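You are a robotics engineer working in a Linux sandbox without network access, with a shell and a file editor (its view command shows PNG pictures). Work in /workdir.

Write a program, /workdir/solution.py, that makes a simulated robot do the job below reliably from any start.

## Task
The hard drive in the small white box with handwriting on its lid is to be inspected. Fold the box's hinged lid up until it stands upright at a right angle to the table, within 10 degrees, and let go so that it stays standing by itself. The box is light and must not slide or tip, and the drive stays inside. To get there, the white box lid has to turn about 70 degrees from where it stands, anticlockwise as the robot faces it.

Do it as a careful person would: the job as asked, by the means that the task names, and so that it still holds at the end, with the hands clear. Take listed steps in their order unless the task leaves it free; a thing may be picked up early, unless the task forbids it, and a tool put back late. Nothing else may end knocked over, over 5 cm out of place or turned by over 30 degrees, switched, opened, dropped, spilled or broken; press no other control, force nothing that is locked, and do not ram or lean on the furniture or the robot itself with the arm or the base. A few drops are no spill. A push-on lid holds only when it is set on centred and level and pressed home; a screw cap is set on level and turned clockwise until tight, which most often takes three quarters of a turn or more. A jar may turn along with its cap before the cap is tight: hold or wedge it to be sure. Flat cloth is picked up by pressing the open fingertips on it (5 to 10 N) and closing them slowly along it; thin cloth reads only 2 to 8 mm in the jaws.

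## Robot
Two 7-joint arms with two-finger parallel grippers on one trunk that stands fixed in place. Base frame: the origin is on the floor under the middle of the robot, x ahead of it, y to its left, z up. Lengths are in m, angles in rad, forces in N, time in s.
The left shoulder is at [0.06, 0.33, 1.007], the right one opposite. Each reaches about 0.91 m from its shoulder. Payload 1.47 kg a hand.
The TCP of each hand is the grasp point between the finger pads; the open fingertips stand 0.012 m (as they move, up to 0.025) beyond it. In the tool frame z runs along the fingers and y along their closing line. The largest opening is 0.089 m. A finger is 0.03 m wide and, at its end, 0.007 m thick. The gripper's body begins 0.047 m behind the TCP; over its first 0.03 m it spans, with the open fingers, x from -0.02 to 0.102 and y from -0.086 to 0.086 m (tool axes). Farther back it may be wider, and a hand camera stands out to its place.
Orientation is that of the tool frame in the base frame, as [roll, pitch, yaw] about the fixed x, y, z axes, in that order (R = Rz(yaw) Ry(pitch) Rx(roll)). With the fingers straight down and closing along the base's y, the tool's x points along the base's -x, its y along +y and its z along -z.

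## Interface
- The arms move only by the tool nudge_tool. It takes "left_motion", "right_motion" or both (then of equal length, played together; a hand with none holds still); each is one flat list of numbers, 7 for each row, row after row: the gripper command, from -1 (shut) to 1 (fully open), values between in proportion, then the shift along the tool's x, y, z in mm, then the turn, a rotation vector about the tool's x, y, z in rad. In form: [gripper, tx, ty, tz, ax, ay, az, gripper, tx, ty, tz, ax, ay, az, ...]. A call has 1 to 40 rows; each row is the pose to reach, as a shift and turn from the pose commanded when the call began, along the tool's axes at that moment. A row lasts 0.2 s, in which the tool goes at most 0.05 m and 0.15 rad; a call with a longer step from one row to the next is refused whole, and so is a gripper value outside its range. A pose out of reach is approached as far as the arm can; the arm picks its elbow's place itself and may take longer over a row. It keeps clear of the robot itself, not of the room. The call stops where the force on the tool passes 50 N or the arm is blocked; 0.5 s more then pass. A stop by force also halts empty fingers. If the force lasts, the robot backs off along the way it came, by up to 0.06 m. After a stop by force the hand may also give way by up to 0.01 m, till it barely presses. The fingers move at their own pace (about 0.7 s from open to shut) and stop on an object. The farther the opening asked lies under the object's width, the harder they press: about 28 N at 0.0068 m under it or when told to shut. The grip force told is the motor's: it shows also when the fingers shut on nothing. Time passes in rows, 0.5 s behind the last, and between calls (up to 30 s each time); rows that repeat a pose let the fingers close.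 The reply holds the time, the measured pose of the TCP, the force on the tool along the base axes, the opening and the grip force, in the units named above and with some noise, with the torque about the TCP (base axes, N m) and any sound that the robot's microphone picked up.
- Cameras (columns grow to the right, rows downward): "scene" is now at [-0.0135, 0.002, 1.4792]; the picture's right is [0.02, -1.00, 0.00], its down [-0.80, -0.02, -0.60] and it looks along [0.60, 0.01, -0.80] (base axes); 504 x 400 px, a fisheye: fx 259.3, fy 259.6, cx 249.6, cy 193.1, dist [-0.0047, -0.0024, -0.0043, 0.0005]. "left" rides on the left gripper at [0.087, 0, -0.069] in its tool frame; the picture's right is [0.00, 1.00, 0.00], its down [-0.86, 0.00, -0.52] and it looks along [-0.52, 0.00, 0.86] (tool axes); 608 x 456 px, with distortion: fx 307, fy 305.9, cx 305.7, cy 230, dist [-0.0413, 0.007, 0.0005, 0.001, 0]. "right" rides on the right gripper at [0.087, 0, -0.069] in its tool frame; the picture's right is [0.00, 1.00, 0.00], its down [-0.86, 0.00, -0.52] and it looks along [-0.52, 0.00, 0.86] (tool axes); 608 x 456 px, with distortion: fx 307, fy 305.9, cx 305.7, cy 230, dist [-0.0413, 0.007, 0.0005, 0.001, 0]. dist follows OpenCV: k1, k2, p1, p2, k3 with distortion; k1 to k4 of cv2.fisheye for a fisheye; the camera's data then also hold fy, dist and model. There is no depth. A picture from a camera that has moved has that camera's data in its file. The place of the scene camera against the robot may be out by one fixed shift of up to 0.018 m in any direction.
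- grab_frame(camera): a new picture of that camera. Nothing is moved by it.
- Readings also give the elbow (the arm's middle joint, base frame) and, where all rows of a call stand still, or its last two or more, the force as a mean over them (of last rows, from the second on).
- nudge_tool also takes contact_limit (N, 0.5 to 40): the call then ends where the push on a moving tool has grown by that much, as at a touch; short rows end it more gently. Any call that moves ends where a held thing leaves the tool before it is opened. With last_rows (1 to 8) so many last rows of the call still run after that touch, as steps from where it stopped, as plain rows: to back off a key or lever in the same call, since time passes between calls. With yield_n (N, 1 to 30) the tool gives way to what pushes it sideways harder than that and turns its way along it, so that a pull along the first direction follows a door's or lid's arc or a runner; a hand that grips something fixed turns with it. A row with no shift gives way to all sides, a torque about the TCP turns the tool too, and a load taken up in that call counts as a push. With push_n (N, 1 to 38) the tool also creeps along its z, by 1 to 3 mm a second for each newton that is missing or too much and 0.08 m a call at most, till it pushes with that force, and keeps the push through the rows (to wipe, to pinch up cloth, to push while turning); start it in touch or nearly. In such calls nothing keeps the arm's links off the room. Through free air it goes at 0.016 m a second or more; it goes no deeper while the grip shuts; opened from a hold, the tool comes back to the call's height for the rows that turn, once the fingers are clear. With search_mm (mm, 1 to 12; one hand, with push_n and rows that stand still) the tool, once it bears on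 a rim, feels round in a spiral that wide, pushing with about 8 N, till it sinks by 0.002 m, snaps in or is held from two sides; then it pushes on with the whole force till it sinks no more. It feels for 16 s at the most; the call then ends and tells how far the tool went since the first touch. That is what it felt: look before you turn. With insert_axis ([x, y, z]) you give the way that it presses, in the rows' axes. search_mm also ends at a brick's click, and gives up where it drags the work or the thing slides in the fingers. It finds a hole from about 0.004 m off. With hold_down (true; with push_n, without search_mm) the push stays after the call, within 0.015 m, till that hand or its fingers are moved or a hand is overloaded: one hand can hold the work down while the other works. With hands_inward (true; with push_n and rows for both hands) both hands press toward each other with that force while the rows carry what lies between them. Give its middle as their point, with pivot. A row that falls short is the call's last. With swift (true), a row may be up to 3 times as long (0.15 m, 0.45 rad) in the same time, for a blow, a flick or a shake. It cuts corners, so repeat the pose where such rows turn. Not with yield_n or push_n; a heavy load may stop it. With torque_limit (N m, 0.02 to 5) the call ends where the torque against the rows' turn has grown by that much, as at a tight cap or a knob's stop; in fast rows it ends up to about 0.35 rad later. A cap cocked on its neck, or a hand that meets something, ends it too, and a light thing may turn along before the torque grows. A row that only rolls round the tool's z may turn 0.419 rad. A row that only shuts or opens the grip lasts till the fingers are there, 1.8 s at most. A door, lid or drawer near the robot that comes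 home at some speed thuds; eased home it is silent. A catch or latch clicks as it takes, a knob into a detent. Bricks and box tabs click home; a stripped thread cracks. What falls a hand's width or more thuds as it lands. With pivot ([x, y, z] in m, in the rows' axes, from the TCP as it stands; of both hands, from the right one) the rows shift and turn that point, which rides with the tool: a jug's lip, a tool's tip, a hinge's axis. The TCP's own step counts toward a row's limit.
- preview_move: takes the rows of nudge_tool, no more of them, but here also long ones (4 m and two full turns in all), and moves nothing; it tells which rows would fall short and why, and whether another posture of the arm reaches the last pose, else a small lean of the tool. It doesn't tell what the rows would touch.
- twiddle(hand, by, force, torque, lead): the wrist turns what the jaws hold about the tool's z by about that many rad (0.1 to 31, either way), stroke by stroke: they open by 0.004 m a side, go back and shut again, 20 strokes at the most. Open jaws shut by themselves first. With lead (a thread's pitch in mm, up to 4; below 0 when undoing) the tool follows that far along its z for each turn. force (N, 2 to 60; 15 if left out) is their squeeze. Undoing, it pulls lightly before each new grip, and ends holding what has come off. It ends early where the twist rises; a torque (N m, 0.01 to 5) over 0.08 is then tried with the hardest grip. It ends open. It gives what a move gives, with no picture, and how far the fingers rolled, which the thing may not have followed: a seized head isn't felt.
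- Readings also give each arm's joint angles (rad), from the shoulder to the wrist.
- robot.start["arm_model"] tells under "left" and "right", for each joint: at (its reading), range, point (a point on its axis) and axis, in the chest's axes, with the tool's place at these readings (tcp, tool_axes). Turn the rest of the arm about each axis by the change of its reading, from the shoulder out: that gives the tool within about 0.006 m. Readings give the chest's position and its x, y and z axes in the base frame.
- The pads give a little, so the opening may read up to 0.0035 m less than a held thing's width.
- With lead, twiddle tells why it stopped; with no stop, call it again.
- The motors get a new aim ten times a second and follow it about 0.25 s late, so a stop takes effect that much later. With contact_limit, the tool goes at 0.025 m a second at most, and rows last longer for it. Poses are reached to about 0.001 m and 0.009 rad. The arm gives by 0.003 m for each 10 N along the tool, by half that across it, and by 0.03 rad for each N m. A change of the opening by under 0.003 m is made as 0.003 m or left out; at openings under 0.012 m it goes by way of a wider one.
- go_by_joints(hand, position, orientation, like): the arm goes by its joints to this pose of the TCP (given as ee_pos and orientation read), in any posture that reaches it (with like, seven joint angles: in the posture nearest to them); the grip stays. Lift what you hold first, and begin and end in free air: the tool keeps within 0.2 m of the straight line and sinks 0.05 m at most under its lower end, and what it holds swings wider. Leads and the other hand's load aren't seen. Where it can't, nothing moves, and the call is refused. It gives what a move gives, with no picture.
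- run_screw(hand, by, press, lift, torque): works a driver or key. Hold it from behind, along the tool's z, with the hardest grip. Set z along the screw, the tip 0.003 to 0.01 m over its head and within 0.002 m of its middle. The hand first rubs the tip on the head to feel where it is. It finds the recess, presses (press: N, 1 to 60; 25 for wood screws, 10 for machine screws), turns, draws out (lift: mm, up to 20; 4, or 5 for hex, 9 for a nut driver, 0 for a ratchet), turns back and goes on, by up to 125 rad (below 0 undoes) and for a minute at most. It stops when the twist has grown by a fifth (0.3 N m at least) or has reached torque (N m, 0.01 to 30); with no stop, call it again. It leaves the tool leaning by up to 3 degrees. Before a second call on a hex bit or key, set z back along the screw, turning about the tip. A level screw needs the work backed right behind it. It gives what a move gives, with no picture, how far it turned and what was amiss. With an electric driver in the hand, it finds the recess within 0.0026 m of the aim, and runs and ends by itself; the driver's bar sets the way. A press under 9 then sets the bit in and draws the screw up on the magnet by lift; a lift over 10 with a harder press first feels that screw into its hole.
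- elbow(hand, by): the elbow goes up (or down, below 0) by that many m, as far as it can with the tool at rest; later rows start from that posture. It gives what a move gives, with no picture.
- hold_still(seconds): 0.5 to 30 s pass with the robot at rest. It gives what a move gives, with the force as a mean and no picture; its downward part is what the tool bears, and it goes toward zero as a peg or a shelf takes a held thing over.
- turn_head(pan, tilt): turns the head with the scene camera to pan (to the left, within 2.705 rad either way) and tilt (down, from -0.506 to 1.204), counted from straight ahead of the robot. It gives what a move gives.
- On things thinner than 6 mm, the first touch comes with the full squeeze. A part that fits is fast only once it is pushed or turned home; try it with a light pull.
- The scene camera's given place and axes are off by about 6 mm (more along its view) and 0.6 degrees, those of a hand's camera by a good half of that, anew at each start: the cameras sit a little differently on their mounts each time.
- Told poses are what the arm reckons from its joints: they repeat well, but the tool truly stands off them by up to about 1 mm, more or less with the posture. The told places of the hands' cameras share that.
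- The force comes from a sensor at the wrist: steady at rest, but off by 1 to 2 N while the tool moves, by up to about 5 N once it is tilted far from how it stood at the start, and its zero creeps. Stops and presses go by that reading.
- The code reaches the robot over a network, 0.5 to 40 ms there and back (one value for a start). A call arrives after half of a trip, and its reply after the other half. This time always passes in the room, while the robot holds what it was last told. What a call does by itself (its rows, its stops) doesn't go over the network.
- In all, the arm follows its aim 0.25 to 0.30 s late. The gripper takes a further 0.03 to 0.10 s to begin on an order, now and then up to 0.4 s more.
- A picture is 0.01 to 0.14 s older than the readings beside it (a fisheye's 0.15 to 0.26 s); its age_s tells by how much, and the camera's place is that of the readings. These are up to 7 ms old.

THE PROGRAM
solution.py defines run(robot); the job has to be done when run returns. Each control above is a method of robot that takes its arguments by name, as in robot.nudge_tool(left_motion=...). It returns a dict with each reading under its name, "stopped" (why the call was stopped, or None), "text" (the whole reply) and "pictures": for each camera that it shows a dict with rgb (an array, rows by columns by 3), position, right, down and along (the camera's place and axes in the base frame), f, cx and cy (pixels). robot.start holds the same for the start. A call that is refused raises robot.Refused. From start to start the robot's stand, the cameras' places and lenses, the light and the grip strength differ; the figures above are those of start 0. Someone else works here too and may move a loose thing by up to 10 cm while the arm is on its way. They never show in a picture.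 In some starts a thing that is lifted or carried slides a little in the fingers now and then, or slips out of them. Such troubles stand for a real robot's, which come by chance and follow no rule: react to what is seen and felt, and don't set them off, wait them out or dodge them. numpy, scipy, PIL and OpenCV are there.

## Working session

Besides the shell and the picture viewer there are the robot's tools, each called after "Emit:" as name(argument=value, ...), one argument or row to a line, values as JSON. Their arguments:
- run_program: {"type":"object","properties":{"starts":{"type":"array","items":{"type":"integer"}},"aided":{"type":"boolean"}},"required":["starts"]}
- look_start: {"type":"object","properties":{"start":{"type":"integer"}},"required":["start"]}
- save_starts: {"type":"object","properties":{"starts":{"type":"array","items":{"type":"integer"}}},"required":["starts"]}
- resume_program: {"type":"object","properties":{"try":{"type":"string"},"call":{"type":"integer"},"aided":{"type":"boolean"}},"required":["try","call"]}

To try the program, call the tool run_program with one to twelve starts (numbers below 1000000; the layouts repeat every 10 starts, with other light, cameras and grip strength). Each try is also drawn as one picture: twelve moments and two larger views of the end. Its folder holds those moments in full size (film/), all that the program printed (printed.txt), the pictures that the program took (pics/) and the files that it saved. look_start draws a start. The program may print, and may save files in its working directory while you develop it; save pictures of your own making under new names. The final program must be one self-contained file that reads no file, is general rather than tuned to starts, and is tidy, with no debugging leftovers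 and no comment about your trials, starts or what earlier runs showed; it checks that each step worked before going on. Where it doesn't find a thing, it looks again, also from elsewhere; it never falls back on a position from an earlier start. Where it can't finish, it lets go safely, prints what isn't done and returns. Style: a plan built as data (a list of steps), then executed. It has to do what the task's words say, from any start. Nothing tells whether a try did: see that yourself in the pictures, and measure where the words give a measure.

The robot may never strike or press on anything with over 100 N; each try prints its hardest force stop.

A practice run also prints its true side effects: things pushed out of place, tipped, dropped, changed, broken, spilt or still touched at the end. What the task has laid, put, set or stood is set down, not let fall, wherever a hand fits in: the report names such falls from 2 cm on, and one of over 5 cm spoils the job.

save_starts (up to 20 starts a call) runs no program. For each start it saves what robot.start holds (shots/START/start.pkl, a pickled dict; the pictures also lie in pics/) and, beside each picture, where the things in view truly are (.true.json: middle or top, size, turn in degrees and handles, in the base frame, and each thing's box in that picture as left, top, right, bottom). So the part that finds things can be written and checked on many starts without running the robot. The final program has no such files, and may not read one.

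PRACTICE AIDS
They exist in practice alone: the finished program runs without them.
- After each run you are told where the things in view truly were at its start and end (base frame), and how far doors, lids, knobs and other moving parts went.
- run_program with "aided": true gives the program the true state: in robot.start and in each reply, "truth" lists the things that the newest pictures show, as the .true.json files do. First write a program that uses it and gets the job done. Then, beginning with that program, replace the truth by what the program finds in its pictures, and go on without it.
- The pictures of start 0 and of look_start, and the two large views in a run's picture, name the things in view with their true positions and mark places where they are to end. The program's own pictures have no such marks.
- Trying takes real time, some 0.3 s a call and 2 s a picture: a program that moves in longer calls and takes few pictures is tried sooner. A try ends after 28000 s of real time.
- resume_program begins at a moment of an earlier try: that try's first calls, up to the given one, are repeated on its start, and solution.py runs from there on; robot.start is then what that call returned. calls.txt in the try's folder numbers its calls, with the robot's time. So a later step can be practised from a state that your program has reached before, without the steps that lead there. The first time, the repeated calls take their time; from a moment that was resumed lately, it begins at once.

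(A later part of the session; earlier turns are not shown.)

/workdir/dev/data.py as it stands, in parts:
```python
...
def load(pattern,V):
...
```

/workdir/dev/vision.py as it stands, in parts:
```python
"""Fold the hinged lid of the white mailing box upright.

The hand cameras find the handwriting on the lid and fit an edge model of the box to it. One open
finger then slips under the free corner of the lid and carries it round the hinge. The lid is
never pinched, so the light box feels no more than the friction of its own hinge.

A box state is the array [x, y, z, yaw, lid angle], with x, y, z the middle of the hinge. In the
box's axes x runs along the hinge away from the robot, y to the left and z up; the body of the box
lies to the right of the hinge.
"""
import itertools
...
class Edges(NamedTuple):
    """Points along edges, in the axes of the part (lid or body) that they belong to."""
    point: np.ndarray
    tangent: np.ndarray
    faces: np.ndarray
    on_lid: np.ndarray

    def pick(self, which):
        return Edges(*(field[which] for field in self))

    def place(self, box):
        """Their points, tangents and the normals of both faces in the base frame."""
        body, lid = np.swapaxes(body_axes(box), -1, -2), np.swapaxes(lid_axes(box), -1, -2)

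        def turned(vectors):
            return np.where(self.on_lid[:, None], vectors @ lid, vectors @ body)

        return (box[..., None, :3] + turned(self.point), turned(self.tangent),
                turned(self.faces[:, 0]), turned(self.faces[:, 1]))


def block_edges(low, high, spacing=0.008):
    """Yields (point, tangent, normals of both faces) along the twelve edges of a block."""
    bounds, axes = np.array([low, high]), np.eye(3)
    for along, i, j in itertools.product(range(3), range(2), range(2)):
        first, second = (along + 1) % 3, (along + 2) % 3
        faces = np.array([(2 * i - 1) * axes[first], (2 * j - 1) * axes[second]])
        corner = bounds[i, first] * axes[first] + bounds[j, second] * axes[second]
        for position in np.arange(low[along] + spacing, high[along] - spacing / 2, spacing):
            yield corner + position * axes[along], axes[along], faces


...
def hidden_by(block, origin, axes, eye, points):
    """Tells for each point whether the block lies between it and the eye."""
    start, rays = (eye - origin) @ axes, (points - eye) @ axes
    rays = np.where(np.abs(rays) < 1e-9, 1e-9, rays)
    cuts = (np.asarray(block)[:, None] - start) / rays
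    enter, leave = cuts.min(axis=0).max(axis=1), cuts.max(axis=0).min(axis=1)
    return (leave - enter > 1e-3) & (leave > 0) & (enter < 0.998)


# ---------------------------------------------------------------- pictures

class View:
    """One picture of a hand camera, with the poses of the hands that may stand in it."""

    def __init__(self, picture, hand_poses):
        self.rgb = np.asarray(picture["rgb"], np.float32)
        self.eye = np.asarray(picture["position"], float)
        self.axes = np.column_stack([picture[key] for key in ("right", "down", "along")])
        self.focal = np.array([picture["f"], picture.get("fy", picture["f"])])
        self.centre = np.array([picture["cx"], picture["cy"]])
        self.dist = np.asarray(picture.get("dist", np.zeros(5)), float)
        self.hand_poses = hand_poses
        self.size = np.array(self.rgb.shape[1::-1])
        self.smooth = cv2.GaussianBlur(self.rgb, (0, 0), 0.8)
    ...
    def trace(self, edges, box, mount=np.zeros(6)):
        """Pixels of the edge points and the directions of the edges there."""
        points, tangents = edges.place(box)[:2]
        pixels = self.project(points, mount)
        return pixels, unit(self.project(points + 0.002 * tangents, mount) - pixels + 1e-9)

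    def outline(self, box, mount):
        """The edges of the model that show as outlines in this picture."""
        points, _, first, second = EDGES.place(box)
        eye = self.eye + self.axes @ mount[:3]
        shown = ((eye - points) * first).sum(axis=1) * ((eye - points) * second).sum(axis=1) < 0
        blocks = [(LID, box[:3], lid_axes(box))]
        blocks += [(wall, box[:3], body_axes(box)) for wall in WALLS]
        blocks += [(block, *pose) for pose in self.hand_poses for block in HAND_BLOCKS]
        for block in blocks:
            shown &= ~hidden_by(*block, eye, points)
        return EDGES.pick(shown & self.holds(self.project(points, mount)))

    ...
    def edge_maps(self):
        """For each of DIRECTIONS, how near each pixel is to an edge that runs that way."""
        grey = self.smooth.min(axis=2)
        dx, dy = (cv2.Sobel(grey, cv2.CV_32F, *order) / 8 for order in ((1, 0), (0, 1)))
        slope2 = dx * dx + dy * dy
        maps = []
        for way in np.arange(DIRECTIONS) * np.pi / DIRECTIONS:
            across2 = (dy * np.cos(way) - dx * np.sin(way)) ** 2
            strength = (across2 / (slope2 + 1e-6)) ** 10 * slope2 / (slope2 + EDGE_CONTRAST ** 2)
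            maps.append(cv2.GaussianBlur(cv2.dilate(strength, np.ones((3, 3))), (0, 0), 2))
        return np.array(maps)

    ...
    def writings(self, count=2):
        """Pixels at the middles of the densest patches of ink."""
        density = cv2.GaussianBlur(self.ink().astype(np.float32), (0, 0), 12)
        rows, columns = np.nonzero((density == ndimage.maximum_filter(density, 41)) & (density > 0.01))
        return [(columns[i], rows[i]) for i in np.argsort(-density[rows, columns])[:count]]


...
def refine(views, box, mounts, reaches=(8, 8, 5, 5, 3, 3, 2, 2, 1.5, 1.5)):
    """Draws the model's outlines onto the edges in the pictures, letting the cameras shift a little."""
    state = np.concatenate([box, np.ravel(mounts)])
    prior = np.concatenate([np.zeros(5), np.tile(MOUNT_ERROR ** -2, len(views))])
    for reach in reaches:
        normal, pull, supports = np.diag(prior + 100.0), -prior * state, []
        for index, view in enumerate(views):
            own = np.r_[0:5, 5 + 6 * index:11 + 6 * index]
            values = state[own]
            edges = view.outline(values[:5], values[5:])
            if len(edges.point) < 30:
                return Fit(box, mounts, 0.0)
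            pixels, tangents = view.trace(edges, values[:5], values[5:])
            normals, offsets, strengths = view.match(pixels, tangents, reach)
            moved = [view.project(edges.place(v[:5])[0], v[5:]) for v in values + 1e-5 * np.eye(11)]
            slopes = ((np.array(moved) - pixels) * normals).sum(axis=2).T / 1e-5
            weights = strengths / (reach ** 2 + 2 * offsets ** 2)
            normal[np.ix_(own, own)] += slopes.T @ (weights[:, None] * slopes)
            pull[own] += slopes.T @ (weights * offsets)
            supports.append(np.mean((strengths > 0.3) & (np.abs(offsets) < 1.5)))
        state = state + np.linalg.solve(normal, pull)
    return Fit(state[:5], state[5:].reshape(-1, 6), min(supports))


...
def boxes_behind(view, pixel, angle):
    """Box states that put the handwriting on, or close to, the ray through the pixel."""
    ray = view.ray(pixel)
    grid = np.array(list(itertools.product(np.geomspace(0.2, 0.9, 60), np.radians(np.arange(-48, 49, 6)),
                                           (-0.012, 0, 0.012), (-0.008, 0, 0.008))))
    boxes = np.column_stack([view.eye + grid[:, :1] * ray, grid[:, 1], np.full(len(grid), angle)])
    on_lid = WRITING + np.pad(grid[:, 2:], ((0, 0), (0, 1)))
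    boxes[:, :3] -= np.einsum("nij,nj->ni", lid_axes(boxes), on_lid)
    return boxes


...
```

```bash
cd /workdir; cat > solution.py <<'EOF'
"""Fold the hinged lid of the white mailing box upright.

The hand cameras find the handwriting on the lid and fit an edge model of the box to it. One open
finger then slips under the free corner of the lid and carries it round the hinge while the other
hand watches. The lid is never pinched, so the light box feels only the friction of its own hinge.

A box state is the array [x, y, z, yaw, lid angle], with x, y, z the middle of the hinge. In the
box's axes x runs along the hinge away from the robot, y to the left and z up; the body of the box
lies to the right of the hinge. Lengths are in m and angles in rad.
"""
import itertools
from functools import cached_property
from typing import Callable, NamedTuple

import cv2
import numpy as np
from scipy import ndimage
from scipy.spatial.transform import Rotation

YAW, ANGLE = 3, 4
AHEAD, LEFT, UP = np.eye(3)

# The box.
LENGTH, WIDTH, HEIGHT, CARD = 0.205, 0.135, 0.075, 0.003
WRITING = np.array([0.011, -0.066, 0.0])     # middle of the handwriting, in the lid's axes
AJAR, UPRIGHT = np.radians(20), np.radians(90)
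GOOD_ENOUGH = np.radians(4)                  # nearer to upright than this, the lid is left alone
ALLOWED = np.radians(10)

# The hand, in tool axes.
FINGER_CORNER = np.array([0.015, 0.0445, 0.012])   # inner corner of an open fingertip, camera side
CAMERA_PLACE = np.array([0.087, 0.0, -0.069])
CAMERA_AXES = np.array([[0.0, 1.0, 0.0], [-0.857, 0.0, -0.516], [-0.516, 0.0, 0.857]]).T
MOUNT_ERROR = np.array([0.003, 0.003, 0.003, 0.005, 0.005, 0.005])
HAND_BLOCKS = (
    ((-0.018, 0.041, -0.035), (0.018, 0.060, 0.016)),
    ((-0.018, -0.060, -0.035), (0.018, -0.041, 0.016)),
    ((-0.025, -0.090, -0.080), (0.025, 0.090, -0.035)),
    ((-0.045, -0.050, -0.300), (0.045, 0.050, -0.060)),
)

# Seeing.
EDGE_CONTRAST = 3.0      # grey levels a pixel at which an edge counts half
DIRECTIONS = 12
MIN_SUPPORT = 0.62       # share of the model's outline that has to lie on edges in each picture
SURE_SUPPORT = 0.74
SAME_PLACE = 0.012
# Where to look from: (left eye, right eye, the point that both look at).
SURVEYS = (
    ((0.36, 0.27, 1.17), (0.34, -0.12, 1.17), (0.76, 0.0, 0.80)),
    ((0.34, 0.16, 1.25), (0.34, -0.20, 1.25), (0.70, 0.0, 0.80)),
    ((0.34, 0.40, 1.20), (0.36, 0.00, 1.20), (0.72, 0.25, 0.80)),
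    ((0.36, 0.05, 1.20), (0.32, -0.32, 1.20), (0.72, -0.25, 0.80)),
)
WATCH_FROM = np.array([-0.28, 0.22, 0.29])   # the watching camera, in the box's axes
WATCH_AT = np.array([0.03, -0.05, 0.02])

# Pushing.
PUSH_RADIUS = 0.108      # of the fingertip about the hinge
PUSH_INSET = 0.030       # of the fingertip from the lid's near edge
SLANT = np.radians(50)   # between the finger and the hinge
LEAD = np.radians(9)     # the finger comes in this far behind the lid
NARROWEST = np.radians(12)
HOVER_BACK, HOVER_UP, STANDOFF = 0.12, 0.10, 0.08
TOUCH = 3.0              # N
MAX_SETBACKS = 6


class Setback(Exception):
    """A step did not work out."""


def unit(vector):
    return vector / np.linalg.norm(vector, axis=-1, keepdims=True)


def turn(rotation_vector):
    return Rotation.from_rotvec(rotation_vector).as_matrix()


def turn_between(axes, other):
    """The rotation vector, in the first axes, that takes them to the other."""
    return Rotation.from_matrix(axes.T @ other).as_rotvec()


class Pose(NamedTuple):
    position: np.ndarray
    axes: np.ndarray

    def drawn_back(self, back, up=0.0):
        return Pose(self.position - back * self.axes[:, 2] + up * UP, self.axes)


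# ------------------------------------------------------------------ the model of the box

def body_axes(box):
    return turn(box[..., YAW, None] * UP)


def lid_axes(box):
    return body_axes(box) @ turn(-box[..., ANGLE, None] * AHEAD)


def shift_between(box, other):
    """How far the corners of the box's body lie apart in two states, at most."""
    corners = np.array(list(itertools.product(*BODY.T)))
    moved = box[:3] - other[:3] + corners @ (body_axes(box) - body_axes(other)).T
    return np.linalg.norm(moved, axis=1).max()


class Edges(NamedTuple):
    """Points along edges, in the axes of the part (lid or body) that they belong to."""
    point: np.ndarray
    tangent: np.ndarray
    faces: np.ndarray
    on_lid: np.ndarray

    def pick(self, which):
        return Edges(*(field[which] for field in self))

    def turned(self, vectors, box):
        body, lid = np.swapaxes(body_axes(box), -1, -2), np.swapaxes(lid_axes(box), -1, -2)
        return np.where(self.on_lid[:, None], vectors @ lid, vectors @ body)

    def placed(self, box):
        return box[..., None, :3] + self.turned(self.point, box)


def block_edges(low, high, spacing=0.008):
    """Yields (point, tangent, normals of both faces) along the twelve edges of a block."""
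    bounds, axes = np.array([low, high]), np.eye(3)
    for along, i, j in itertools.product(range(3), range(2), range(2)):
        first, second = (along + 1) % 3, (along + 2) % 3
        faces = np.array([(2 * i - 1) * axes[first], (2 * j - 1) * axes[second]])
        corner = bounds[i, first] * axes[first] + bounds[j, second] * axes[second]
        for position in np.arange(low[along] + spacing, high[along] - spacing / 2, spacing):
            yield corner + position * axes[along], axes[along], faces


def model_edges():
    """The edges of the lid, of the body's outside and of the inside of its rim."""
    rows = [(*edge, True) for edge in block_edges(*LID)]
    rows += [(*edge, False) for edge in block_edges(*BODY)]
    rows += [(point, tangent, faces * [-1, -1, 1], False)
             for point, tangent, faces in block_edges(*CAVITY) if faces[:, 2].max() > 0]
    return Edges(*(np.array(column) for column in zip(*rows)))


def hidden_by(block, pose, eye, points):
    """Tells for each point whether the block lies between it and the eye."""
    start, rays = (eye - pose.position) @ pose.axes, (points - eye) @ pose.axes
    cuts = (np.asarray(block)[:, None] - start) / np.where(np.abs(rays) < 1e-9, 1e-9, rays)
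    enter, leave = cuts.min(axis=0).max(axis=1), cuts.max(axis=0).min(axis=1)
    return (leave - enter > 1e-3) & (leave > 0) & (enter < 0.998)


LID = np.array([[-LENGTH / 2, -WIDTH, -CARD / 2], [LENGTH / 2, 0, CARD / 2]])
BODY = np.array([[-LENGTH / 2, -WIDTH, -HEIGHT - CARD / 2], [LENGTH / 2, 0, -CARD / 2]])
CAVITY = BODY + [[CARD, CARD, CARD], [-CARD, -CARD, 0]]
WALLS = (BODY - [[0, 0, 0], [LENGTH - CARD, 0, 0]], BODY + [[LENGTH - CARD, 0, 0], [0, 0, 0]],
         BODY - [[0, 0, 0], [0, WIDTH - CARD, 0]], BODY + [[0, WIDTH - CARD, 0], [0, 0, 0]])
EDGES = model_edges()
LID_OUTLINE = EDGES.pick(np.flatnonzero(EDGES.on_lid & (EDGES.point[:, 2] > 0))[::2])
LID_FACE = np.array(list(itertools.product(np.linspace(-0.45, 0.45, 36) * LENGTH,
                                           np.linspace(-0.9, -0.1, 24) * WIDTH, [CARD / 2])))


# ------------------------------------------------------------------ pictures

class View:
    """One picture of a hand camera, with the poses of the hands that may stand in it.

    A mount is a small shift and turn of the camera from its told place, in its own axes.
    """

    def __init__(self, picture, hand_poses):
        self.image = cv2.GaussianBlur(np.asarray(picture["rgb"], np.float32), (0, 0), 0.8)
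        self.size = np.array(self.image.shape[1::-1])
        self.eye = np.asarray(picture["position"], float)
        self.axes = np.column_stack([picture[key] for key in ("right", "down", "along")])
        self.focal = np.array([picture["f"], picture.get("fy", picture["f"])])
        self.centre = np.array([picture["cx"], picture["cy"]])
        self.dist = np.asarray(picture.get("dist", np.zeros(5)), float)
        self.hand_poses = hand_poses

    def project(self, points, mount):
        local = ((points - self.eye) @ self.axes - mount[:3]) @ turn(mount[3:])
        x, y = np.moveaxis(np.clip(local[..., :2] / np.maximum(local[..., 2:], 1e-3), -2, 2), -1, 0)
        k1, k2, p1, p2, k3 = self.dist
        r2 = x * x + y * y
        radial = 1 + r2 * (k1 + r2 * (k2 + r2 * k3))
        bent = np.stack([x * radial + 2 * p1 * x * y + p2 * (r2 + 2 * x * x),
                         y * radial + 2 * p2 * x * y + p1 * (r2 + 2 * y * y)], axis=-1)
        return bent * self.focal + self.centre

    def ray(self, pixel):
        bent = ((np.asarray(pixel, float) - self.centre) / self.focal).reshape(1, 1, 2)
        return unit(self.axes @ [*cv2.undistortPoints(bent, np.eye(3), self.dist).ravel(), 1.0])

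    def holds(self, pixels):
        return ((pixels > 3) & (pixels < self.size - 4)).all(axis=-1)

    def shows(self, points, box, mount):
        """Tells for each point whether it is in the picture, with no hand or part of the box before it."""
        eye = self.eye + self.axes @ mount[:3]
        blocks = [(LID, Pose(box[:3], lid_axes(box)))]
        blocks += itertools.product(WALLS, [Pose(box[:3], body_axes(box))])
        blocks += itertools.product(HAND_BLOCKS, self.hand_poses)
        hidden = np.any([hidden_by(block, pose, eye, points) for block, pose in blocks], axis=0)
        return self.holds(self.project(points, mount)) & ~hidden

    def outline(self, box, mount):
        """The edges of the model that show as outlines in this picture."""
        points = EDGES.placed(box)
        to_eye = self.eye + self.axes @ mount[:3] - points
        first, second = ((to_eye * EDGES.turned(EDGES.faces[:, i], box)).sum(axis=1) for i in range(2))
        return EDGES.pick((first * second < 0) & self.shows(points, box, mount))

    def trace(self, edges, box, mount):
        """Pixels of the edge points and the directions of the edges there."""
        points = edges.placed(box)
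        pixels = self.project(points, mount)
        further = self.project(points + 0.002 * edges.turned(edges.tangent, box), mount)
        return pixels, unit(further - pixels + 1e-9)

    def match(self, pixels, tangents, steps, reach):
        """Looks for an edge about reach steps to either side of each pixel: (offsets in steps, strengths)."""
        across = np.arange(-2.5 * reach - 1.5, 2.5 * reach + 1.6, 0.5)
        grid = (pixels[:, None, None] + across[:, None, None] * steps[:, None, None]
                + np.arange(-3, 4)[:, None] * tangents[:, None, None])
        strips = cv2.remap(self.image, grid.reshape(len(pixels), -1, 2).astype(np.float32), None,
                           cv2.INTER_LINEAR, borderMode=cv2.BORDER_REPLICATE)
        profiles = strips.reshape(*grid.shape[:3], 3).mean(axis=2)
        slope = np.sqrt((np.gradient(profiles, 0.5, axis=1) ** 2).mean(axis=2))
        before, here, after = slope[:, :-2], slope[:, 1:-1], slope[:, 2:]
        peak = (here > before) & (here >= after)
        strength = peak * here ** 2 / (here ** 2 + EDGE_CONTRAST ** 2)
        offset = peak * (across[1:-1] + 0.25 * (after - before) / np.maximum(2 * here - before - after, 1e-6))
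        best = np.arange(len(pixels)), (strength * np.exp(-0.5 * (across[1:-1] / reach) ** 2)).argmax(axis=1)
        return offset[best], strength[best]

    @cached_property
    def edge_maps(self):
        """For each of DIRECTIONS, how near each pixel is to an edge that runs that way."""
        grey = self.image.min(axis=2)
        dx, dy = (cv2.Sobel(grey, cv2.CV_32F, *order) / 8 for order in ((1, 0), (0, 1)))
        slope2 = dx * dx + dy * dy
        maps = []
        for way in np.arange(DIRECTIONS) * np.pi / DIRECTIONS:
            aligned = (dy * np.cos(way) - dx * np.sin(way)) ** 2 / (slope2 + 1e-6)
            strength = aligned ** 10 * slope2 / (slope2 + EDGE_CONTRAST ** 2)
            maps.append(cv2.GaussianBlur(cv2.dilate(strength, np.ones((3, 3))), (0, 0), 2))
        return np.array(maps)

    @cached_property
    def ground(self):
        """The picture without its thin dark strokes."""
        return cv2.morphologyEx(self.image, cv2.MORPH_CLOSE, np.ones((13, 13))) + 1

    @cached_property
    def paper(self):
        """Marks where the ground is white."""
        grey = self.image.mean(axis=2)
        low, high = np.percentile(grey, (80, 95))
        shade = self.ground / (np.median(self.image[(grey >= low) & (grey <= high)], axis=0) + 1)
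        return shade.min(axis=2) > np.maximum(0.75 * shade.max(axis=2), 0.6)

    @cached_property
    def ink(self):
        """Marks thin blue-green strokes on plain white paper."""
        window = np.ones((11, 11))
        plain = cv2.erode(self.ground[..., 0], window) > 0.8 * cv2.dilate(self.ground[..., 0], window)
        red, green, blue = np.moveaxis(self.image / self.ground, -1, 0)
        return self.paper & plain & (np.minimum(green, blue) - red > 0.08) & (green > 0.45)

    def writings(self, count=3):
        """Pixels at the middles of the densest patches of ink."""
        density = cv2.GaussianBlur(self.ink.astype(np.float32), (0, 0), 12)
        rows, columns = np.nonzero((density == ndimage.maximum_filter(density, 41)) & (density > 0.01))
        return [(columns[i], rows[i]) for i in np.argsort(-density[rows, columns])[:count]]

    def shows_written_lid(self, box, mount):
        """Tells whether there is white paper with ink on it where the lid's outer face should be."""
        points = box[:3] + LID_FACE @ lid_axes(box).T
        columns, rows = np.rint(self.project(points[self.shows(points, box, mount)], mount)).astype(int).T
        return (len(rows) > len(points) / 2 and self.paper[rows, columns].mean() > 0.85
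                and self.ink[rows, columns].mean() > 0.01)


# ------------------------------------------------------------------ fitting the model

class Fit(NamedTuple):
    box: np.ndarray
    mounts: np.ndarray
    support: float


def refine(views, box, mounts):
    """Draws the model's outlines onto the edges in the pictures, letting the cameras shift a little."""
    state = np.concatenate([box, np.ravel(mounts)])
    prior = np.concatenate([np.zeros(5), np.tile(MOUNT_ERROR ** -2, len(views))])
    for reach in (8, 8, 5, 5, 3, 3, 2, 2, 1.5, 1.5):
        matrix, pull, supports = np.diag(prior + 100.0), -prior * state, []
        for index, view in enumerate(views):
            own = np.r_[0:5, 5 + 6 * index:11 + 6 * index]
            values = state[own]
            edges = view.outline(values[:5], values[5:])
            if len(edges.point) < 30:
                return Fit(box, mounts, 0.0)
            pixels, tangents = view.trace(edges, values[:5], values[5:])
            normals = tangents[:, ::-1] * [1, -1]
            nearness = np.maximum(1, 0.2 / np.linalg.norm(edges.placed(values[:5]) - view.eye, axis=1))[:, None]
            offsets, strengths = view.match(pixels, tangents, normals * nearness, reach)
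            moved = np.array([view.project(edges.placed(v[:5]), v[5:]) for v in values + 1e-5 * np.eye(11)])
            slopes = ((moved - pixels) * normals / nearness).sum(axis=2).T / 1e-5
            weights = strengths / (reach ** 2 + 2 * offsets ** 2)
            matrix[np.ix_(own, own)] += slopes.T @ (weights[:, None] * slopes)
            pull[own] += slopes.T @ (weights * offsets)
            supports.append(np.mean((strengths > 0.3) & (np.abs(offsets) < 1.5)))
        state = state + np.linalg.solve(matrix, pull)
    plausible = np.sqrt(np.sum(prior * state ** 2)) < 8
    return Fit(state[:5], state[5:].reshape(-1, 6), min(supports) * plausible)


def best_outlined(views, boxes):
    """The box state whose lid lies best on edges in the pictures."""
    scores = np.zeros(len(boxes))
    for view in views:
        pixels, tangents = view.trace(LID_OUTLINE, boxes, np.zeros(6))
        ways = np.rint(np.arctan2(tangents[..., 1], tangents[..., 0]) * DIRECTIONS / np.pi).astype(int)
        spots = np.clip(np.rint(pixels).astype(int), 0, view.size - 1)
        hits = view.edge_maps[ways % DIRECTIONS, spots[..., 1], spots[..., 0]]
        scores += (hits * view.holds(pixels)).mean(axis=1)
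    return boxes[scores.argmax()]


def boxes_behind(view, pixel, angle):
    """Box states that put the handwriting on, or close to, the ray through the pixel."""
    grid = np.array(list(itertools.product(np.geomspace(0.2, 0.9, 60), np.radians(np.arange(-48, 49, 6)),
                                           (-0.01, 0, 0.01), (-0.008, 0, 0.008), [0])))
    boxes = np.column_stack([view.eye + grid[:, :1] * view.ray(pixel), grid[:, 1], np.full(len(grid), angle)])
    boxes[:, :3] -= np.einsum("nij,nj->ni", lid_axes(boxes), WRITING + grid[:, 2:])
    return boxes


def candidates(views, known, angles):
    """Yields fits: first at the known place, if any, then wherever handwriting shows."""
    if known is not None:
        yield refine(views, known.box, known.mounts)
        swung = np.array([[*known.box[:ANGLE], angle] for angle in np.radians(np.arange(0, 170, 2))])
        yield refine(views, best_outlined(views, swung), known.mounts)
    seeds = [(view, pixel) for view in views for pixel in view.writings()]
    for angle, (view, pixel) in itertools.product(angles, seeds):
        fit = refine(views, best_outlined(views, boxes_behind(view, pixel, angle)), np.zeros((len(views), 6)))
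        if any(each.shows_written_lid(fit.box, mount) for each, mount in zip(views, fit.mounts)):
            yield fit


def locate(views, known, angles):
    """The best fit of the box to the pictures, or None if it is not to be seen."""
    best = None
    for fit in candidates(views, known, angles):
        if fit.support >= (MIN_SUPPORT if best is None else best.support):
            best = fit
        if fit.support >= SURE_SUPPORT:
            break
    return best


# ------------------------------------------------------------------ poses and motion

def viewing_pose(eye, target):
    """The pose of a hand whose camera looks from the eye at the target."""
    along = unit(np.subtract(target, eye))
    down = unit(AHEAD - along * along[0])
    axes = turn(Rotation.from_matrix(np.column_stack([np.cross(down, along), down, along]) @ CAMERA_AXES.T).as_rotvec())
    return Pose(eye - axes @ CAMERA_PLACE, axes)


def pushing_pose(box, angle, side):
    """The pose in which the lower fingertip touches a lid that stands at the angle.

    side is 1 for the right hand, which raises the lid, and -1 for its mirror image, the left hand,
    which brings it back. The hand keeps one orientation for all angles, parallel to a lid ajar.
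    """
    inward = np.array([0, side * np.cos(AJAR), -np.sin(AJAR)])
    z = np.cos(SLANT) * AHEAD + np.sin(SLANT) * inward
    x = np.cos(SLANT) * inward - np.sin(SLANT) * AHEAD
    axes = body_axes(box) @ np.column_stack([x, np.cross(z, x), z])
    on_lid = [PUSH_INSET - LENGTH / 2, -PUSH_RADIUS, -side * CARD / 2]
    contact = box[:3] + lid_axes(np.append(box[:ANGLE], angle)) @ on_lid
    return Pose(contact - axes @ (FINGER_CORNER * [1, -side, 1]), axes)


class Hand:
    """One arm, moved through poses in the base frame with its fingers open."""

    def __init__(self, robot, name):
        self.robot, self.name = robot, name
        self.read(robot.start)

    def read(self, reply):
        self.pose = Pose(np.array(reply[f"{self.name}_ee_pos"], float),
                         Rotation.from_euler("xyz", reply[f"{self.name}_orientation"]).as_matrix())

    def move(self, poses, stride=0.03, within=0.006, touch=None):
        """Goes through the poses in straight lines and checks that it got to the last."""
        path = [self.pose]
        for goal in poses:
            start = path[-1]
            shift, twist = goal.position - start.position, turn_between(start.axes, goal.axes)
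            count = int(max(np.linalg.norm(shift) / stride, np.linalg.norm(twist) / 0.1)) + 1
            path += [Pose(start.position + share * shift, start.axes @ turn(share * twist))
                     for share in np.arange(1, count + 1) / count]
        path = path[1:] + path[-1:] * 2
        options = {"contact_limit": touch} if touch else {}
        for first in range(0, len(path), 40):
            origin = self.pose
            rows = [[1.0, *(1000 * (pose.position - origin.position) @ origin.axes),
                     *turn_between(origin.axes, pose.axes)] for pose in path[first:first + 40]]
            reply = self.robot.nudge_tool(**{f"{self.name}_motion": np.ravel(rows).tolist()}, **options)
            self.read(reply)
            if reply["stopped"]:
                raise Setback(f"the {self.name} hand was stopped ({reply['stopped']})")
        off = np.linalg.norm(path[-1].position - self.pose.position)
        if max(off, 0.1 * np.linalg.norm(turn_between(self.pose.axes, path[-1].axes))) > within:
            raise Setback(f"the {self.name} hand fell short of its pose")


# ------------------------------------------------------------------ the job

class Job:
    """What is known of the box, and the steps that act on it."""

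    def __init__(self, robot):
        self.robot = robot
        self.left, self.right = Hand(robot, "left"), Hand(robot, "right")
        self.fit = None          # the latest sighting of the box
        self.angle = AJAR        # where the lid is taken to stand
        self.side = 1            # see pushing_pose
        self.trim = {1: 0.0, -1: 0.0}   # for each side, how far the lid lagged behind the finger
        self.reached_in = 0.0    # how far the finger has to draw back to be clear of the box
        self.before_push = None

    @property
    def pusher(self):
        return self.right if self.side > 0 else self.left

    @property
    def watcher(self):
        return self.left if self.side > 0 else self.right

    def sight(self, other_angles=()):
        """Looks with both hand cameras; tells whether the box was seen."""
        hands = (self.left, self.right)
        views = [View(self.robot.grab_frame(camera=hand.name)["pictures"][hand.name], [h.pose for h in hands])
                 for hand in hands]
        known = self.fit and self.fit._replace(box=np.append(self.fit.box[:ANGLE], self.angle))
        fit = locate(views, known, (self.angle, *other_angles))
        if fit is not None:
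            self.fit, self.angle = fit, fit.box[ANGLE]
        return fit is not None

    def look_again(self):
        """Sights the box anew and returns how far it has moved since it was last seen."""
        before = self.fit.box
        if not self.sight():
            raise Setback("the box is no longer to be seen")
        return shift_between(before, self.fit.box)

    def confirm_unmoved(self, limit):
        moved = self.look_again()
        if moved > limit:
            raise Setback(f"the box has moved by {1000 * moved:.0f} mm")

    def entry_angle(self):
        """Where the finger comes in: behind the lid, and no nearer to the rim than to the lid."""
        return self.angle - self.side * min(LEAD, 0.45 * self.angle)

    def entry(self):
        return pushing_pose(self.fit.box, self.entry_angle(), self.side)

    def take_view(self, left_eye, right_eye, target):
        moves = [(self.left, left_eye), (self.right, right_eye)]
        if left_eye[1] < self.left.pose.position[1] - 0.1:
            moves.reverse()
        for hand, eye in moves:
            hand.move([viewing_pose(eye, target)], within=np.inf)

    def find_box(self):
        for survey in SURVEYS:
            self.take_view(*survey)
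            if self.sight(np.radians([20, 45, 70, 95, 120])):
                return
        raise Setback("the box is not to be seen")

    def post_hands(self):
        if self.angle < NARROWEST:
            raise Setback("the gap under the lid is too narrow for a finger")
        self.side = 1 if self.angle < UPRIGHT else -1
        box, mirror = self.fit.box, np.array([1, self.side, 1])
        eye, target = (box[:3] + place * mirror for place in (WATCH_FROM, WATCH_AT))
        self.watcher.move([viewing_pose(eye, target)], within=np.inf)
        self.pusher.move([self.entry().drawn_back(HOVER_BACK, HOVER_UP)], within=0.03)
        self.confirm_unmoved(2 * SAME_PLACE)

    def line_up(self):
        self.reached_in = HOVER_BACK - STANDOFF
        self.pusher.move([self.entry().drawn_back(STANDOFF)], stride=0.015)
        self.confirm_unmoved(SAME_PLACE)

    def slip_finger_in(self):
        self.reached_in = HOVER_BACK
        self.before_push = self.fit.box
        self.pusher.move([self.entry().drawn_back(STANDOFF), self.entry()], stride=0.005, touch=TOUCH)
        self.confirm_unmoved(SAME_PLACE)

    def swing_lid(self):
        angles = np.linspace(self.entry_angle(), UPRIGHT + self.trim[self.side], 30)
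        self.pusher.move([pushing_pose(self.fit.box, angle, self.side) for angle in angles], touch=TOUCH)
        self.angle = UPRIGHT

    def let_go(self):
        if self.reached_in:
            pose = self.pusher.pose
            self.pusher.move([pose.drawn_back(self.reached_in), pose.drawn_back(self.reached_in, 0.04)],
                             stride=0.015, within=0.03)
            self.reached_in = 0.0

    def check_lid(self):
        self.look_again()
        moved = shift_between(self.before_push, self.fit.box)
        if moved > 2 * SAME_PLACE:
            print(f"The box moved by {1000 * moved:.0f} mm while its lid was turned.")
        elif abs(UPRIGHT - self.angle) < 2 * ALLOWED:
            self.trim[self.side] = np.clip(self.trim[self.side] + UPRIGHT - self.angle, -ALLOWED, ALLOWED)
        self.confirm_upright(GOOD_ENOUGH)

    def confirm_upright(self, tolerance):
        if abs(self.angle - UPRIGHT) > tolerance:
            raise Setback(f"the lid stands at {np.degrees(self.angle):.0f} degrees")

    def stand_clear(self):
        self.find_box()
        self.confirm_upright(1.5 * GOOD_ENOUGH)


class Step(NamedTuple):
    name: str
    action: Callable[[Job], None]


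PLAN = [
    Step("find the box", Job.find_box),
    Step("post one hand to watch and one above the lid's corner", Job.post_hands),
    Step("line the finger up with the gap", Job.line_up),
    Step("slip the finger under the lid", Job.slip_finger_in),
    Step("swing the lid upright", Job.swing_lid),
    Step("let go", Job.let_go),
    Step("measure the lid's angle", Job.check_lid),
    Step("stand clear and see that the lid stays", Job.stand_clear),
]


def attempt(job, steps):
    """Carries out the steps up to the first that fails; returns those that are left."""
    for index, step in enumerate(steps):
        try:
            step.action(job)
        except (Setback, job.robot.Refused) as trouble:
            print(f"Could not {step.name}: {trouble}.")
            return steps[index:]
    return []


def run(robot):
    job = Job(robot)
    for _ in range(MAX_SETBACKS):
        undone = attempt(job, PLAN)
        if not undone:
            print(f"Done: the lid stands by itself at {np.degrees(job.angle):.1f} degrees.")
            return
        if attempt(job, [Step("let go", Job.let_go)]):
            break
    print("Not done: " + "; ".join(step.name for step in undone) + ".")
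EOF
cat > dev/mk.sh <<'EOF'
#!/bin/bash
# usage: mk.sh harness.py  -> solution.py = main.py + harness
cat /workdir/dev/main.py "$@" > /workdir/solution.py
EOF
chmod +x dev/mk.sh; cp solution.py dev/main.py
cat > dev/h_log.py <<'EOF'


import pickle
_LOG=[]; _run=run; _locate=locate; _init=View.__init__
def _vinit(self,picture,hand_poses):
    _init(self,picture,hand_poses); self.raw=(picture,[tuple(p) for p in hand_poses])
View.__init__=_vinit
def locate(views,known,angles):
    f=_locate(views,known,angles)
    _LOG.append(dict(raw=[v.raw for v in views],known=known and tuple(known),angles=angles,fit=f and tuple(f)))
    return f
def run(robot):
    try: _run(robot)
    finally: pickle.dump(_LOG,open('looks.pkl','wb'))
EOF
cd dev; cat > t4.py <<'EOF'
import main as V, numpy as np, time, cv2, pickle
np.set_printoptions(precision=1,suppress=True,linewidth=150)
K=np.array([1000,1000,1000,57.3,57.3]); res={}
for s in range(12):
    L=pickle.load(open(f'/workdir/runs/005_start{s}/log.pkl','rb')); fit=None
    for i in range(0,len(L),2):
        a,b=L[i],L[i+1]
        tr=[t for g in (a,b) for t in g['truth'] if t['name']=='white box lid'][0]
        box=np.array([*tr['pivot'],np.radians(2.0),np.radians(tr['now'])])+[-0.0004,0.0004,0.0005,0,0]
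        hp=[V.Pose(*p) for p in a['hands'].values()]
        views=[V.View(a['pictures']['left'],hp),V.View(b['pictures']['right'],hp)]
        if a['tag']=='top': continue
        ang=V.AJAR if box[4]<1 else V.UPRIGHT
        t=time.time(); f=V.locate(views,fit and fit._replace(box=np.r_[fit.box[:4],ang]),(ang,)); t=time.time()-t
        if f is None: print('lost',s,a['tag']); continue
        res.setdefault(a['tag'],[]).append(np.r_[(f.box-box)*K,f.support*100,1000*V.shift_between(f.box,fit.box) if fit else 0,np.linalg.norm(f.mounts/V.MOUNT_ERROR),t]); fit=f
for t,r in res.items():
    r=np.array(r); print(t,'mean',r.mean(0),'max',np.abs(r).max(0),'minsup',r[:,5].min().round())
EOF
python3 t4.py
```

```text
survey mean [ 3.2 -0.9 -1.5 -0.   0.5 89.5  0.   2.   1.2] max [ 7.4  4.5  6.1  0.3  1.  93.   0.   3.8  1.9] minsup 83.0
hover mean [ 2.2 -1.8 -1.3 -0.   0.6 88.1  3.8  2.3  0.2] max [ 6.1  8.7  6.   0.5  1.8 91.2  7.9  4.2  0.2] minsup 81.0
pre mean [ 1.3 -1.9 -0.2 -0.1  0.4 87.6  1.9  2.4  0.2] max [ 5.4  8.6  3.3  0.5  0.8 92.9  3.   3.9  0.2] minsup 79.0
in mean [ 1.3 -1.6 -0.2 -0.1  0.2 88.9  0.8  2.2  0.2] max [ 5.4  8.4  3.6  0.4  0.4 94.8  2.4  4.3  0.2] minsup 86.0
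out mean [ 1.8 -0.6 -1.7 -0.  -0.5 86.6  2.4  2.2  0.2] max [ 6.4  6.5  3.9  0.3  0.9 92.2  6.3  3.7  0.2] minsup 80.0
end mean [ 2.  -0.6 -1.9 -0.1 -0.3 87.   0.6  2.   0.2] max [ 6.7  7.5  4.8  0.3  0.9 91.6  2.   3.7  0.2] minsup 83.0
```

```bash
cd /workdir/dev; ./mk.sh h_log.py
```

```text
(no output)
```

Emit:
run_program(
  starts=[20,21,22,23,24,25,26,27],
)

```text
start 20: the program ran to its end; ended at 34 s after 22 calls; force stops 0; side effects: none; picture: runs/006_start20/film.png
truly, at the start (base frame, m): white box lid middle [0.685, 0.054, 0.855], turned to 20.0 degrees (shut 0.0, open 170.0); catalog middle [0.585, -0.19, 0.757], turned -96.0 degrees
truly, at the end (base frame, m): white box lid middle [0.683, 0.116, 0.898], turned to 88.8 degrees (shut 0.0, open 170.0); catalog middle [0.585, -0.19, 0.757], turned -96.0 degrees; curtain ring middle [0.64, 0.225, 0.76], turned -90.0 degrees; curtain ring middle [0.64, 0.178, 0.76], turned -90.0 degrees; curtain ring middle [0.69, 0.225, 0.76], turned -90.0 degrees; curtain ring middle [0.69, 0.178, 0.76], turned -90.0 degrees
truly, parts that move: white box lid turns from 0 (shut) to 170 (open) degrees: 20 at the start, 20 to 88.8 on the way, 88.8 at the end; tackle box lid latch turns from 0 (shut) to 90 (open) degrees: 0 at the start, 0 to 0 on the way, 0 at the end; tackle box front door turns from 0 (shut) to 92 (open) degrees: 0 at the start, 0 to 0 on the way, 0 at the end
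Done: the lid stands by itself at 88.1 degrees.

start 21: the program ran to its end; ended at 34 s after 22 calls; force stops 0; side effects: none; picture: runs/006_start21/film.png
truly, at the start (base frame, m): white box lid middle [0.735, -0.046, 0.855], turned to 20.0 degrees (shut 0.0, open 170.0)
truly, at the end (base frame, m): white box lid middle [0.733, 0.016, 0.898], turned to 88.5 degrees (shut 0.0, open 170.0); curtain ring middle [0.69, 0.125, 0.76], turned -90.0 degrees
truly, parts that move: white box lid turns from 0 (shut) to 170 (open) degrees: 20 at the start, 20 to 88.5 on the way, 88.5 at the end; tackle box lid latch turns from 0 (shut) to 90 (open) degrees: 0 at the start, 0 to 0 on the way, 0 at the end; tackle box front door turns from 0 (shut) to 92 (open) degrees: 0 at the start, 0 to 0 on the way, 0 at the end
Done: the lid stands by itself at 88.1 degrees.

start 22: the program ran to its end; ended at 34 s after 22 calls; force stops 0; side effects: none; picture: runs/006_start22/film.png
truly, at the start (base frame, m): white box lid middle [0.735, 0.004, 0.855], turned to 20.0 degrees (shut 0.0, open 170.0)
truly, at the end (base frame, m): white box lid middle [0.733, 0.067, 0.898], turned to 89.4 degrees (shut 0.0, open 170.0); curtain ring middle [0.69, 0.175, 0.76], turned -90.0 degrees; catalog middle [0.635, -0.24, 0.757], turned -96.0 degrees; curtain ring middle [0.69, 0.128, 0.76], turned -90.0 degrees
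truly, parts that move: white box lid turns from 0 (shut) to 170 (open) degrees: 20 at the start, 20 to 89.4 on the way, 89.4 at the end; tackle box lid latch turns from 0 (shut) to 90 (open) degrees: 0 at the start, 0 to 0 on the way, 0 at the end; tackle box front door turns from 0 (shut) to 92 (open) degrees: 0 at the start, 0 to 0 on the way, 0 at the end
Done: the lid stands by itself at 88.4 degrees.

start 23: the program ran to its end; ended at 33 s after 22 calls; force stops 0; side effects: none; picture: runs/006_start23/film.png
truly, at the start (base frame, m): white box lid middle [0.685, 0.054, 0.855], turned to 20.0 degrees (shut 0.0, open 170.0)
truly, at the end (base frame, m): white box lid middle [0.683, 0.118, 0.898], turned to 90.5 degrees (shut 0.0, open 170.0); catalog middle [0.585, -0.19, 0.757], turned -96.0 degrees; curtain ring middle [0.64, 0.225, 0.76], turned -90.0 degrees; curtain ring middle [0.64, 0.178, 0.76], turned -90.0 degrees; curtain ring middle [0.69, 0.225, 0.76], turned -90.0 degrees; curtain ring middle [0.69, 0.178, 0.76], turned -90.0 degrees
truly, parts that move: white box lid turns from 0 (shut) to 170 (open) degrees: 20 at the start, 20 to 90.5 on the way, 90.5 at the end; tackle box lid latch turns from 0 (shut) to 90 (open) degrees: 0 at the start, 0 to 0 on the way, 0 at the end; tackle box front door turns from 0 (shut) to 92 (open) degrees: 0 at the start, 0 to 0 on the way, 0 at the end
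Done: the lid stands by itself at 89.8 degrees.

start 24: the program ran to its end; ended at 34 s after 22 calls; force stops 0; side effects: none; picture: runs/006_start24/film.png
truly, at the start (base frame, m): white box lid middle [0.735, -0.046, 0.855], turned to 20.0 degrees (shut 0.0, open 170.0)
truly, at the end (base frame, m): white box lid middle [0.733, 0.017, 0.898], turned to 89.9 degrees (shut 0.0, open 170.0); curtain ring middle [0.69, 0.125, 0.76], turned -90.0 degrees
truly, parts that move: white box lid turns from 0 (shut) to 170 (open) degrees: 20 at the start, 20 to 89.9 on the way, 89.9 at the end; tackle box lid latch turns from 0 (shut) to 90 (open) degrees: 0 at the start, 0 to 0 on the way, 0 at the end; tackle box front door turns from 0 (shut) to 92 (open) degrees: 0 at the start, 0 to 0 on the way, 0 at the end
Done: the lid stands by itself at 89.4 degrees.

start 25: the program ran to its end; ended at 33 s after 22 calls; force stops 0; side effects: none; picture: runs/006_start25/film.png
truly, at the start (base frame, m): white box lid middle [0.735, 0.004, 0.855], turned to 20.0 degrees (shut 0.0, open 170.0)
truly, at the end (base frame, m): white box lid middle [0.733, 0.068, 0.898], turned to 90.2 degrees (shut 0.0, open 170.0); curtain ring middle [0.69, 0.175, 0.76], turned -90.0 degrees; catalog middle [0.635, -0.24, 0.757], turned -96.0 degrees; curtain ring middle [0.69, 0.128, 0.76], turned -90.0 degrees
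truly, parts that move: white box lid turns from 0 (shut) to 170 (open) degrees: 20 at the start, 20 to 90.2 on the way, 90.2 at the end; tackle box lid latch turns from 0 (shut) to 90 (open) degrees: 0 at the start, 0 to 0 on the way, 0 at the end; tackle box front door turns from 0 (shut) to 92 (open) degrees: 0 at the start, 0 to 0 on the way, 0 at the end
Done: the lid stands by itself at 89.2 degrees.

start 26: the program ran to its end; ended at 35 s after 22 calls; force stops 0; side effects: none; picture: runs/006_start26/film.png
truly, at the start (base frame, m): white box lid middle [0.685, 0.054, 0.855], turned to 20.0 degrees (shut 0.0, open 170.0); catalog middle [0.585, -0.19, 0.757], turned -96.0 degrees
truly, at the end (base frame, m): white box lid middle [0.683, 0.118, 0.898], turned to 90.0 degrees (shut 0.0, open 170.0); catalog middle [0.585, -0.19, 0.757], turned -96.0 degrees; curtain ring middle [0.64, 0.225, 0.76], turned -90.0 degrees; curtain ring middle [0.64, 0.178, 0.76], turned -90.0 degrees; curtain ring middle [0.69, 0.225, 0.76], turned -90.0 degrees; curtain ring middle [0.69, 0.178, 0.76], turned -90.0 degrees
truly, parts that move: white box lid turns from 0 (shut) to 170 (open) degrees: 20 at the start, 20 to 90 on the way, 90 at the end; tackle box lid latch turns from 0 (shut) to 90 (open) degrees: 0 at the start, 0 to 0 on the way, 0 at the end; tackle box front door turns from 0 (shut) to 92 (open) degrees: 0 at the start, 0 to 0 on the way, 0 at the end
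Done: the lid stands by itself at 89.7 degrees.

start 27: the program ran to its end; ended at 34 s after 22 calls; force stops 0; side effects: none; picture: runs/006_start27/film.png
truly, at the start (base frame, m): white box lid middle [0.735, -0.046, 0.855], turned to 20.0 degrees (shut 0.0, open 170.0)
truly, at the end (base frame, m): white box lid middle [0.733, 0.016, 0.898], turned to 89.1 degrees (shut 0.0, open 170.0); curtain ring middle [0.69, 0.125, 0.76], turned -90.0 degrees
truly, parts that move: white box lid turns from 0 (shut) to 170 (open) degrees: 20 at the start, 20 to 89.1 on the way, 89.1 at the end; tackle box lid latch turns from 0 (shut) to 90 (open) degrees: 0 at the start, 0 to 0 on the way, 0 at the end; tackle box front door turns from 0 (shut) to 92 (open) degrees: 0 at the start, 0 to 0 on the way, 0 at the end
Done: the lid stands by itself at 89.0 degrees.
```

View /workdir/runs/006_start21/film.png

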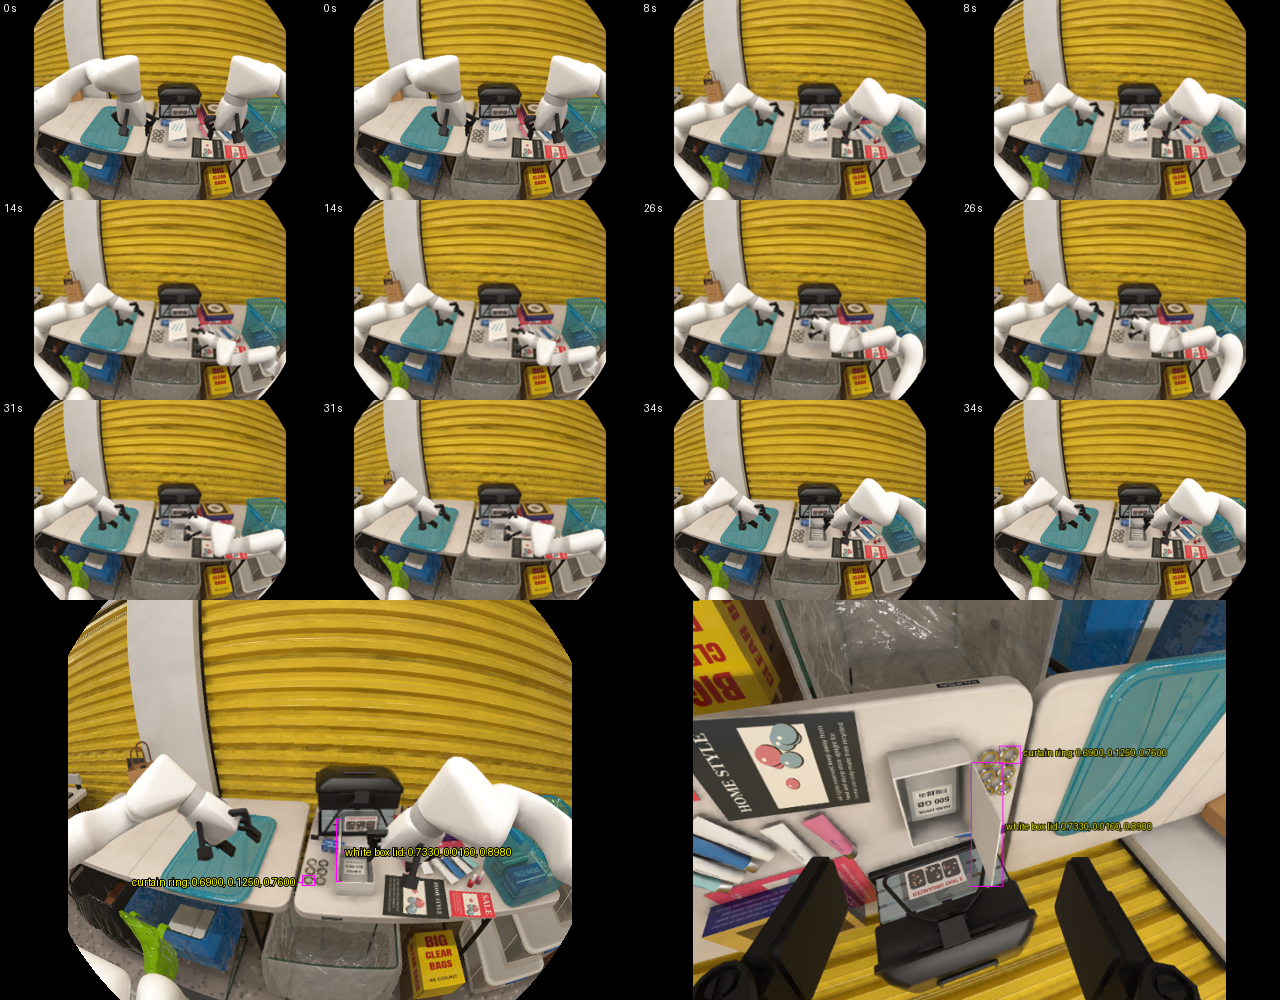

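```bash
cd /workdir; cat runs/006_start21/calls.txt | cut -c1-150; cat > dev/audit.py <<'EOF'
import pickle,glob,sys,numpy as np
np.set_printoptions(precision=1,suppress=True,linewidth=170)
for d in sorted(glob.glob(sys.argv[1])):
    L=pickle.load(open(d+'/looks.pkl','rb'))
    print(d.split('/')[-1],[l['fit'] and round(l['fit'][2]*100) for l in L], L[-1]['fit'] and L[-1]['fit'][0]*[1000,1000,1000,57.3,57.3])
EOF
python3 dev/audit.py 'runs/006*'
```

```text
1 2.4 s nudge_tool
2 4.4 s nudge_tool
3 4.5 s grab_frame
4 4.5 s grab_frame
5 7.6 s nudge_tool
6 10.6 s nudge_tool
7 10.6 s grab_frame
8 10.7 s grab_frame
9 13.7 s nudge_tool
10 13.7 s grab_frame
11 13.8 s grab_frame
12 18.4 s nudge_tool
13 18.4 s grab_frame
14 18.5 s grab_frame
15 25.8 s nudge_tool
16 29.2 s nudge_tool
17 29.3 s grab_frame
18 29.4 s grab_frame
19 31.4 s nudge_tool
20 34.4 s nudge_tool
21 34.4 s grab_frame
22 34.5 s grab_frame
006_start20 [89, 85, 85, 83, 82, 85] [686.3 116.6 825.5   1.6  88.1]
006_start21 [82, 81, 83, 83, 78, 85] [735.9  14.  829.6   1.6  88.1]
006_start22 [88, 77, 87, 86, 89, 88] [732.6  64.9 824.    2.1  88.4]
006_start23 [88, 87, 86, 87, 86, 80] [686.9 120.3 827.4   2.1  89.8]
006_start24 [94, 91, 93, 94, 92, 98] [735.3  20.2 830.1   2.1  89.4]
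006_start25 [88, 88, 89, 89, 92, 88] [736.1  68.6 825.2   2.4  89.2]
006_start26 [88, 87, 86, 85, 89, 84] [688.6 118.1 824.8   1.9  89.7]
006_start27 [87, 90, 90, 88, 87, 90] [734.2  13.7 830.5   1.4  89. ]
```

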